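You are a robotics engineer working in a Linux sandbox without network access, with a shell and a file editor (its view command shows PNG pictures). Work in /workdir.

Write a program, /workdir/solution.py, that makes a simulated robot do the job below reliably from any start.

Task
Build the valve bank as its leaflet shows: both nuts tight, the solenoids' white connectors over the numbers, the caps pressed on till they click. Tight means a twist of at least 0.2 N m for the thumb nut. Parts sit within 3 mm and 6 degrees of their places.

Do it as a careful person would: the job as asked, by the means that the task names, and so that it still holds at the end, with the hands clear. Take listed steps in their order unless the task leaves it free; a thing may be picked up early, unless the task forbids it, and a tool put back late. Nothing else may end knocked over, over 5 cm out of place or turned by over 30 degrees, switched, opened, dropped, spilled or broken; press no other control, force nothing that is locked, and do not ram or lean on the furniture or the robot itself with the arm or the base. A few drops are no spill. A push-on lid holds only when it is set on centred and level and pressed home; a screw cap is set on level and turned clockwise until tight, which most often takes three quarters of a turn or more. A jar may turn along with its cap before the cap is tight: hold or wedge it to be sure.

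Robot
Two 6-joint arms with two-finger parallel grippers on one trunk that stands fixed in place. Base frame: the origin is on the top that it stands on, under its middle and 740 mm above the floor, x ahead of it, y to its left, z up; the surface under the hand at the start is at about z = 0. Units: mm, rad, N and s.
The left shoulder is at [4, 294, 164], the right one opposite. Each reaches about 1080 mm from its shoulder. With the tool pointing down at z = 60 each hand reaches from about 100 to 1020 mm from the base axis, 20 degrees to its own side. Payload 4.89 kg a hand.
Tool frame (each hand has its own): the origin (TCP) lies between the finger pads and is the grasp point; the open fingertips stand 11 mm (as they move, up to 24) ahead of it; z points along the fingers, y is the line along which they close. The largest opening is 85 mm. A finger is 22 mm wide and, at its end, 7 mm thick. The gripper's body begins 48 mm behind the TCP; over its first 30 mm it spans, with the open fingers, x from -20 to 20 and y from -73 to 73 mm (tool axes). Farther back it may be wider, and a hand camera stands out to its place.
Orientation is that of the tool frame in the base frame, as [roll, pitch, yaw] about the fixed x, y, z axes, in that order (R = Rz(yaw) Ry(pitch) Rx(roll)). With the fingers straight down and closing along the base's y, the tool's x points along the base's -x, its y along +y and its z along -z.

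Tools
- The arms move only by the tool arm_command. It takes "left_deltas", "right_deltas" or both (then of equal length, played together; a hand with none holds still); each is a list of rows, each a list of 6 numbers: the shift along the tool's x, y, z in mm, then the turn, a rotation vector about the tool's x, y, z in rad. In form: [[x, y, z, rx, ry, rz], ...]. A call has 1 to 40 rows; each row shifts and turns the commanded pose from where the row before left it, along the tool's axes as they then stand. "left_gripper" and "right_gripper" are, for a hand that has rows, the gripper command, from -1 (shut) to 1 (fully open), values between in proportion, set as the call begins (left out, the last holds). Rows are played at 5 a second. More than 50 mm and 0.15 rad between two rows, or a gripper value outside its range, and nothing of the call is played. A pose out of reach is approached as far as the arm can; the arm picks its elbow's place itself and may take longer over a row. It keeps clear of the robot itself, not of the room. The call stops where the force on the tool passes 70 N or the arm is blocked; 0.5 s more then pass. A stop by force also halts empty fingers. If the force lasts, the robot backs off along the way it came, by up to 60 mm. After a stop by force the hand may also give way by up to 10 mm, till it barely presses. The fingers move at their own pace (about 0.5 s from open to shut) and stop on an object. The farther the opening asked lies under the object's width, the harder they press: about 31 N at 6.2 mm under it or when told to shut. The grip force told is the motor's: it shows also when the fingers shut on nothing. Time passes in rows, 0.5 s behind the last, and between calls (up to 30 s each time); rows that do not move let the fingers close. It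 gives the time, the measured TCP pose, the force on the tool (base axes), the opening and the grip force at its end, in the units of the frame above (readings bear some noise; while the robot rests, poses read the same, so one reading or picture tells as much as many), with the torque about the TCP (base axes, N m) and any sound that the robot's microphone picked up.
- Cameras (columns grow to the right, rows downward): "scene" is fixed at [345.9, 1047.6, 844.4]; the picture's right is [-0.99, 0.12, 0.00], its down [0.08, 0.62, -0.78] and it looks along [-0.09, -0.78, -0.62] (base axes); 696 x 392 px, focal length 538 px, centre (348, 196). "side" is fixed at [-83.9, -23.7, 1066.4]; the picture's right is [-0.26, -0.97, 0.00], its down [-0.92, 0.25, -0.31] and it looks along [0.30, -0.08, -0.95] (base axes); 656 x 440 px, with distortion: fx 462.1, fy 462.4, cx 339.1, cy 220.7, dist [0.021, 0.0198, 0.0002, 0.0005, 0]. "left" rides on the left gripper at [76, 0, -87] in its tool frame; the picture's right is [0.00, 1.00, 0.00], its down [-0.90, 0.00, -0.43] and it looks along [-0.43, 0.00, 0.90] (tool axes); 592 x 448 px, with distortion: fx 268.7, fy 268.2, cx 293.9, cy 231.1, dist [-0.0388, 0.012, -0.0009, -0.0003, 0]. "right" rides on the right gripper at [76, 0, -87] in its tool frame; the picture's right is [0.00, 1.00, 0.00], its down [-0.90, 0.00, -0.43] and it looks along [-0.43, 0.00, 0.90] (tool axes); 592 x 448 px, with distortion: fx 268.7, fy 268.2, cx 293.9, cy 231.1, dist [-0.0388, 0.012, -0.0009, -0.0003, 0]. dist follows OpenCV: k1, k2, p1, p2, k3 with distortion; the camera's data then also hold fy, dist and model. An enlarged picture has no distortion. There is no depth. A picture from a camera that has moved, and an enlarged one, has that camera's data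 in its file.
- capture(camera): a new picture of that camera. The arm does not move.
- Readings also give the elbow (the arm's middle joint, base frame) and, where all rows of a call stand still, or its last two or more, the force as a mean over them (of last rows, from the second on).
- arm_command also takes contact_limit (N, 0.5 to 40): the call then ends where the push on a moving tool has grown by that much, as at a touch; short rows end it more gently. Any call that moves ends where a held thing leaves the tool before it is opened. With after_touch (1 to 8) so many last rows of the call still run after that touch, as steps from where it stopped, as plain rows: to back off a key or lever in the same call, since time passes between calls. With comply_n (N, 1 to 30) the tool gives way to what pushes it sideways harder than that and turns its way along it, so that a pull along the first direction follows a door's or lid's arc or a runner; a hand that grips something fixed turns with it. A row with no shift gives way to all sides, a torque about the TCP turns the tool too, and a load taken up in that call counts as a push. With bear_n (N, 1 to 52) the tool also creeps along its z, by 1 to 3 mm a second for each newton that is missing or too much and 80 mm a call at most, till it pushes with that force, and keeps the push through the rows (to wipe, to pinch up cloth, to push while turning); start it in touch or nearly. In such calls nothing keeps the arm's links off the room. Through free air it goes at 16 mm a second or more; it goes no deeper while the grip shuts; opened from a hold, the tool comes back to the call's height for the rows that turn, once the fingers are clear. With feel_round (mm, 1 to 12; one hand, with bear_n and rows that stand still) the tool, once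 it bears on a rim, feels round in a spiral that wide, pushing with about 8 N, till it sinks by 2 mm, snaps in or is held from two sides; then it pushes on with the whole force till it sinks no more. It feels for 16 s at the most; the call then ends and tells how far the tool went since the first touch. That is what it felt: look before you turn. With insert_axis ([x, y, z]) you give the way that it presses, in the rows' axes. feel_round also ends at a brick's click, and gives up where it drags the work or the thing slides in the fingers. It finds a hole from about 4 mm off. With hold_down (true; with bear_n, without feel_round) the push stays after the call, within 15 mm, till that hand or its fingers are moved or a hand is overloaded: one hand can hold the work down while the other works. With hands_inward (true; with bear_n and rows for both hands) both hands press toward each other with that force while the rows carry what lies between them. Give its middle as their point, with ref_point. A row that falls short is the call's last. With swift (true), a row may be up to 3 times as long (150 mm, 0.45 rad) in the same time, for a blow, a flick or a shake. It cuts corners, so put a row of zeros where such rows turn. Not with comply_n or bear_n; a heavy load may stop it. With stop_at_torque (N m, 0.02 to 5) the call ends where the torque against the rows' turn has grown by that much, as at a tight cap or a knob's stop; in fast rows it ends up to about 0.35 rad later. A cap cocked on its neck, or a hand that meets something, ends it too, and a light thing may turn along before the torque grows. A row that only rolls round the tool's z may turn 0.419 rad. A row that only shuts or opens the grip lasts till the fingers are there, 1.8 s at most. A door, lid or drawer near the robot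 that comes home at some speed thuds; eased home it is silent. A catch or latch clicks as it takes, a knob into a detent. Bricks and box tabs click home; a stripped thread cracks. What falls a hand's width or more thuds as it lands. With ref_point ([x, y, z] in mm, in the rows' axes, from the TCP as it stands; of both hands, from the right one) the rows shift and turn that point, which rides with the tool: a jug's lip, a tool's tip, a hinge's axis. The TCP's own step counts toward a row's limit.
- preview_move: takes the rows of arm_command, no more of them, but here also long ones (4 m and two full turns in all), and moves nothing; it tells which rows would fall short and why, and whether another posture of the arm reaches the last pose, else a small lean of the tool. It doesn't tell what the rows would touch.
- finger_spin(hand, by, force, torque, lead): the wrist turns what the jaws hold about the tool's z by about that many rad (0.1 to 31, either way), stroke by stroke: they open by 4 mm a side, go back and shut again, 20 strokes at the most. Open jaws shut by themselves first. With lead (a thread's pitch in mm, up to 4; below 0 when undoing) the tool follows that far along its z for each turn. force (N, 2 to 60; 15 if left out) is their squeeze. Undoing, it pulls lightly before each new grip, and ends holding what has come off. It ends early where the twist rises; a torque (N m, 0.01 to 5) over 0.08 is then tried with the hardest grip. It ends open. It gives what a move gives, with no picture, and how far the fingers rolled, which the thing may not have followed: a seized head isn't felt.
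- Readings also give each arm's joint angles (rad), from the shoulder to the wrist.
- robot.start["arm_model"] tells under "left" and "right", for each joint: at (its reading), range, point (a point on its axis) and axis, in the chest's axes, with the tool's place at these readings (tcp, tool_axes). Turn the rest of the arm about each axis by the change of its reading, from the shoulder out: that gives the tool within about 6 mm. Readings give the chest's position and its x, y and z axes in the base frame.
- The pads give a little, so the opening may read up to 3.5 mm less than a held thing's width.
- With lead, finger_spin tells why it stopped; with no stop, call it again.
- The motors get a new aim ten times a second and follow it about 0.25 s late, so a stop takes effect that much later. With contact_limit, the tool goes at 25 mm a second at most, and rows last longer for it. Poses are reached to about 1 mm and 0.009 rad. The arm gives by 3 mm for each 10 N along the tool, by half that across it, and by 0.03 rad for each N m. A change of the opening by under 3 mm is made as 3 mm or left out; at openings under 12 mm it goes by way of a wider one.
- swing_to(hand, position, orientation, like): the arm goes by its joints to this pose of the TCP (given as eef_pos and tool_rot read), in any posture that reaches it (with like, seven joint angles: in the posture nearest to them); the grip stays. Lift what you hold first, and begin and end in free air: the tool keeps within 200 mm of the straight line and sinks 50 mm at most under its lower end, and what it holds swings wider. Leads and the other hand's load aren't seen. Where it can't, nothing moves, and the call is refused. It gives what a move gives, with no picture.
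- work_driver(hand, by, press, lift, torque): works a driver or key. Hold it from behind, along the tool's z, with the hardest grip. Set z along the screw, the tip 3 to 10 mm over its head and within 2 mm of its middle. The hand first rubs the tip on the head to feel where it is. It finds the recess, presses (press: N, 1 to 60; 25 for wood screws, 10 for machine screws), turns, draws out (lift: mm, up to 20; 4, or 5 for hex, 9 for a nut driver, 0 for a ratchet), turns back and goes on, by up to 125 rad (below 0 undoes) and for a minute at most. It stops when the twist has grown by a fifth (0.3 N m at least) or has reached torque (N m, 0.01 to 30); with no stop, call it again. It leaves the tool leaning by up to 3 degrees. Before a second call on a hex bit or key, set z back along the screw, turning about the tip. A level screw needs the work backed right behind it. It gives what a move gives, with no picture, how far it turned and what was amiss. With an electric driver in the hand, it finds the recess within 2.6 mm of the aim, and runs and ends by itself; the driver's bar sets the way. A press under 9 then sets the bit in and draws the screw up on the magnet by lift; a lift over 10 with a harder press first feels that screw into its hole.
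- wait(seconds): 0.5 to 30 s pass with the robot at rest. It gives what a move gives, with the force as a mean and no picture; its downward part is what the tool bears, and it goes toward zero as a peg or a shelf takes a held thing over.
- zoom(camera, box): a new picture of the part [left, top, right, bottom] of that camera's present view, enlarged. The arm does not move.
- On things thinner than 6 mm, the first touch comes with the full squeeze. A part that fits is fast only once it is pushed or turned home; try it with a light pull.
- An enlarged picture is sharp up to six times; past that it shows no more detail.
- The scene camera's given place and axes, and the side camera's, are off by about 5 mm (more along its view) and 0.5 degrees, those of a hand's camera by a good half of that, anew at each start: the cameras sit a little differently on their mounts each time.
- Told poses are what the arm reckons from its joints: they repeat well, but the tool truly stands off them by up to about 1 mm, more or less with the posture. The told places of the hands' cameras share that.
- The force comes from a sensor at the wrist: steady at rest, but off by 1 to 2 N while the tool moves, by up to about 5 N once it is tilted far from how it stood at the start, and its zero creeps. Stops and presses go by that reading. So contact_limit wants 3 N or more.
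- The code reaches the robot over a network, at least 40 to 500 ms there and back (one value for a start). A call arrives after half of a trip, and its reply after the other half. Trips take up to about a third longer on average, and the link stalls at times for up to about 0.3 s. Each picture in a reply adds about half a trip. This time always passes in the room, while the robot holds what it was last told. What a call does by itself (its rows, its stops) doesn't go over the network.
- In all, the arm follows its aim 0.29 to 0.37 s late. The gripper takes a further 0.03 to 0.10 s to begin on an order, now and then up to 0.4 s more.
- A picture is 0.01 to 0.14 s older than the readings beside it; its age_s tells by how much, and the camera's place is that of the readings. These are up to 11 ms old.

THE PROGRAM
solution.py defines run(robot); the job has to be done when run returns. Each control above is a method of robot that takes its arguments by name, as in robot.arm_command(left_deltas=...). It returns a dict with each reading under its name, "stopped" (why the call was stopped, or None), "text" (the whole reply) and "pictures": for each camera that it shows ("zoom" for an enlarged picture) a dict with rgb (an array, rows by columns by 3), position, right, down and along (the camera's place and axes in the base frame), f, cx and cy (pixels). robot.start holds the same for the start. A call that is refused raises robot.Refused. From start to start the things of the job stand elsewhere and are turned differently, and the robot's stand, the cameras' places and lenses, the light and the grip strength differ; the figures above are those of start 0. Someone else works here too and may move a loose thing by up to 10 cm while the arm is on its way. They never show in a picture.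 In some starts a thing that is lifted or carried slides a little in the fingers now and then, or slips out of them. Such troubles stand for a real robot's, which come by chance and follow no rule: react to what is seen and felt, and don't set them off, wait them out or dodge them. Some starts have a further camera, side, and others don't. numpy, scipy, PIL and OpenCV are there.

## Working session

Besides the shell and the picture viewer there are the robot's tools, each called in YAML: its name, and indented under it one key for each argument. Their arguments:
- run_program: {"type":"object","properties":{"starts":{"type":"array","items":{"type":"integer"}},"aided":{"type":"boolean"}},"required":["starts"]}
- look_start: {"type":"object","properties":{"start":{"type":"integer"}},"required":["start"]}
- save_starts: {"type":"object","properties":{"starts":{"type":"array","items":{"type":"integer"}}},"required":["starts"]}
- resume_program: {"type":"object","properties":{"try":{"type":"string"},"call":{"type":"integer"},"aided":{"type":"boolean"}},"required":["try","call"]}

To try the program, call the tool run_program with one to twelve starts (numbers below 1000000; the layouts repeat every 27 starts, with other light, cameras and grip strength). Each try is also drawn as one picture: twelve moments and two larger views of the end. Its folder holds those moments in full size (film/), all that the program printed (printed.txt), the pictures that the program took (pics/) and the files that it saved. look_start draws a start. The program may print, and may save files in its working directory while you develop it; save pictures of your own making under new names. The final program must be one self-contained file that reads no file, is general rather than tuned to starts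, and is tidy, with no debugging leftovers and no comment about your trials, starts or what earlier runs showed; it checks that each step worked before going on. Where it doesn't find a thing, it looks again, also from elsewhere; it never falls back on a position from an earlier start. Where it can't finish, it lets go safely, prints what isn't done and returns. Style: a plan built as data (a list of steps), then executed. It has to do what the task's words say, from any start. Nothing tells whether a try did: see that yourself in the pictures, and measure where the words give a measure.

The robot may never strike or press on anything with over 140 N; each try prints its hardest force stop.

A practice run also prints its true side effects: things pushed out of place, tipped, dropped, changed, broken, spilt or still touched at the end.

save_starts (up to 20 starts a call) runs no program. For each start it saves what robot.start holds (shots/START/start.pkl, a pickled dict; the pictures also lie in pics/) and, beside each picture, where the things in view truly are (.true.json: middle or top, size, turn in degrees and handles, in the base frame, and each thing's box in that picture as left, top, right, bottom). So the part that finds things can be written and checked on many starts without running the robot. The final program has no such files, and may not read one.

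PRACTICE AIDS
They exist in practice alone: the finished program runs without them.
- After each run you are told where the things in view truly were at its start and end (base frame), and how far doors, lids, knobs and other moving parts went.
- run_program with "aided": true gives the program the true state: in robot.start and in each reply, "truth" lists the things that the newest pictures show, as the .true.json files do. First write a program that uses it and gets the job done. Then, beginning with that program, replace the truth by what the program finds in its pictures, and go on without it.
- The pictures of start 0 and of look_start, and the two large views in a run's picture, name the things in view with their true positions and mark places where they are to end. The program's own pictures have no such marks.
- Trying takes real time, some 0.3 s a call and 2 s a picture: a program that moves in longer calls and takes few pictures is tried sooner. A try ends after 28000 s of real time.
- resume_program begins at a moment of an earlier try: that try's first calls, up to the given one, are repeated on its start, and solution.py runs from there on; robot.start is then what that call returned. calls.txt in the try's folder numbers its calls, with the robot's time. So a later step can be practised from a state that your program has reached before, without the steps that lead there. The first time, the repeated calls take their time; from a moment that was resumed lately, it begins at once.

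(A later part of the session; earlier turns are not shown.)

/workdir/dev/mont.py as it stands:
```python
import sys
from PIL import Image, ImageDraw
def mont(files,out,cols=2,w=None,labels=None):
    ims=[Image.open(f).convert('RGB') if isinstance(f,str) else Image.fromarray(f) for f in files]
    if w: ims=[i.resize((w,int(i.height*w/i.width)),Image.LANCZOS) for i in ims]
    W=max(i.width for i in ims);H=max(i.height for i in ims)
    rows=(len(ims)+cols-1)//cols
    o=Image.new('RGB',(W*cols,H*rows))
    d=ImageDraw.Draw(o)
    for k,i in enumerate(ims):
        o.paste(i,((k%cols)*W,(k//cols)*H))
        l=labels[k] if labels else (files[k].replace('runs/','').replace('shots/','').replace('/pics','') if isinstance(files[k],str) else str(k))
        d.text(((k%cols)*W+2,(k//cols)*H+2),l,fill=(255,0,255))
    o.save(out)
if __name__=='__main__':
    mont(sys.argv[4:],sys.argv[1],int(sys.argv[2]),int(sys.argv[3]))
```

```bash
cd /workdir && cmp solution.py tmp/final_047.py && cmp solution.py runs/050_start991733/solution.py && echo same
D="runs/047_start* runs/048_start* runs/050_start*"
for p in "valve bank is built" "Not done" "left the tool" "has slid" "left the tool|has slid" "does not sit right" "no longer where|fingers missed"; do n=0; for d in $D; do grep -qE "$p" $d/printed.txt && n=$((n+1)); done; echo "$p: $n"; done
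cat $(for d in $D; do echo $d/printed.txt; done) | grep -vE "valve bank is built|left the tool|has slid|does not sit right|no longer where|fingers missed"
python3 dev/mont.py tmp/b.png 4 480 $(for d in runs/050_start*; do ls $d/film/11_*; done)
```

```text
same
valve bank is built: 35
Not done: 0
left the tool: 9
has slid: 13
left the tool|has slid: 14
does not sit right: 4
no longer where|fingers missed: 5
```

View /workdir/tmp/b.png

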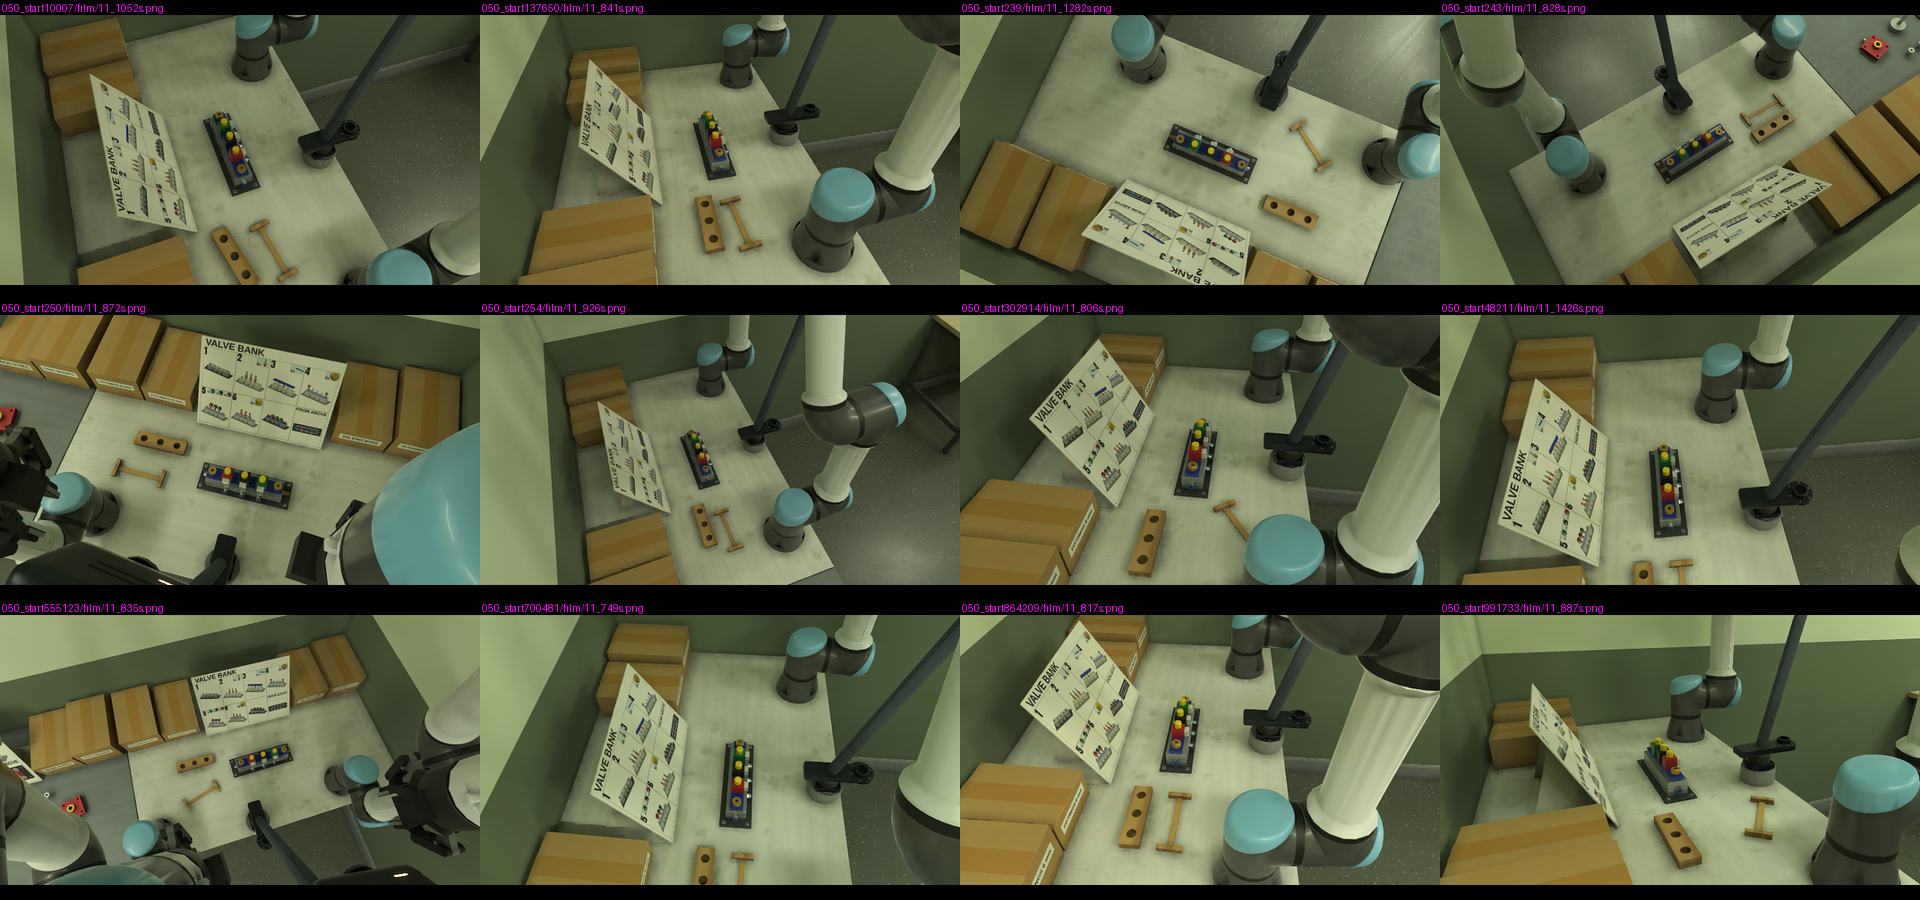

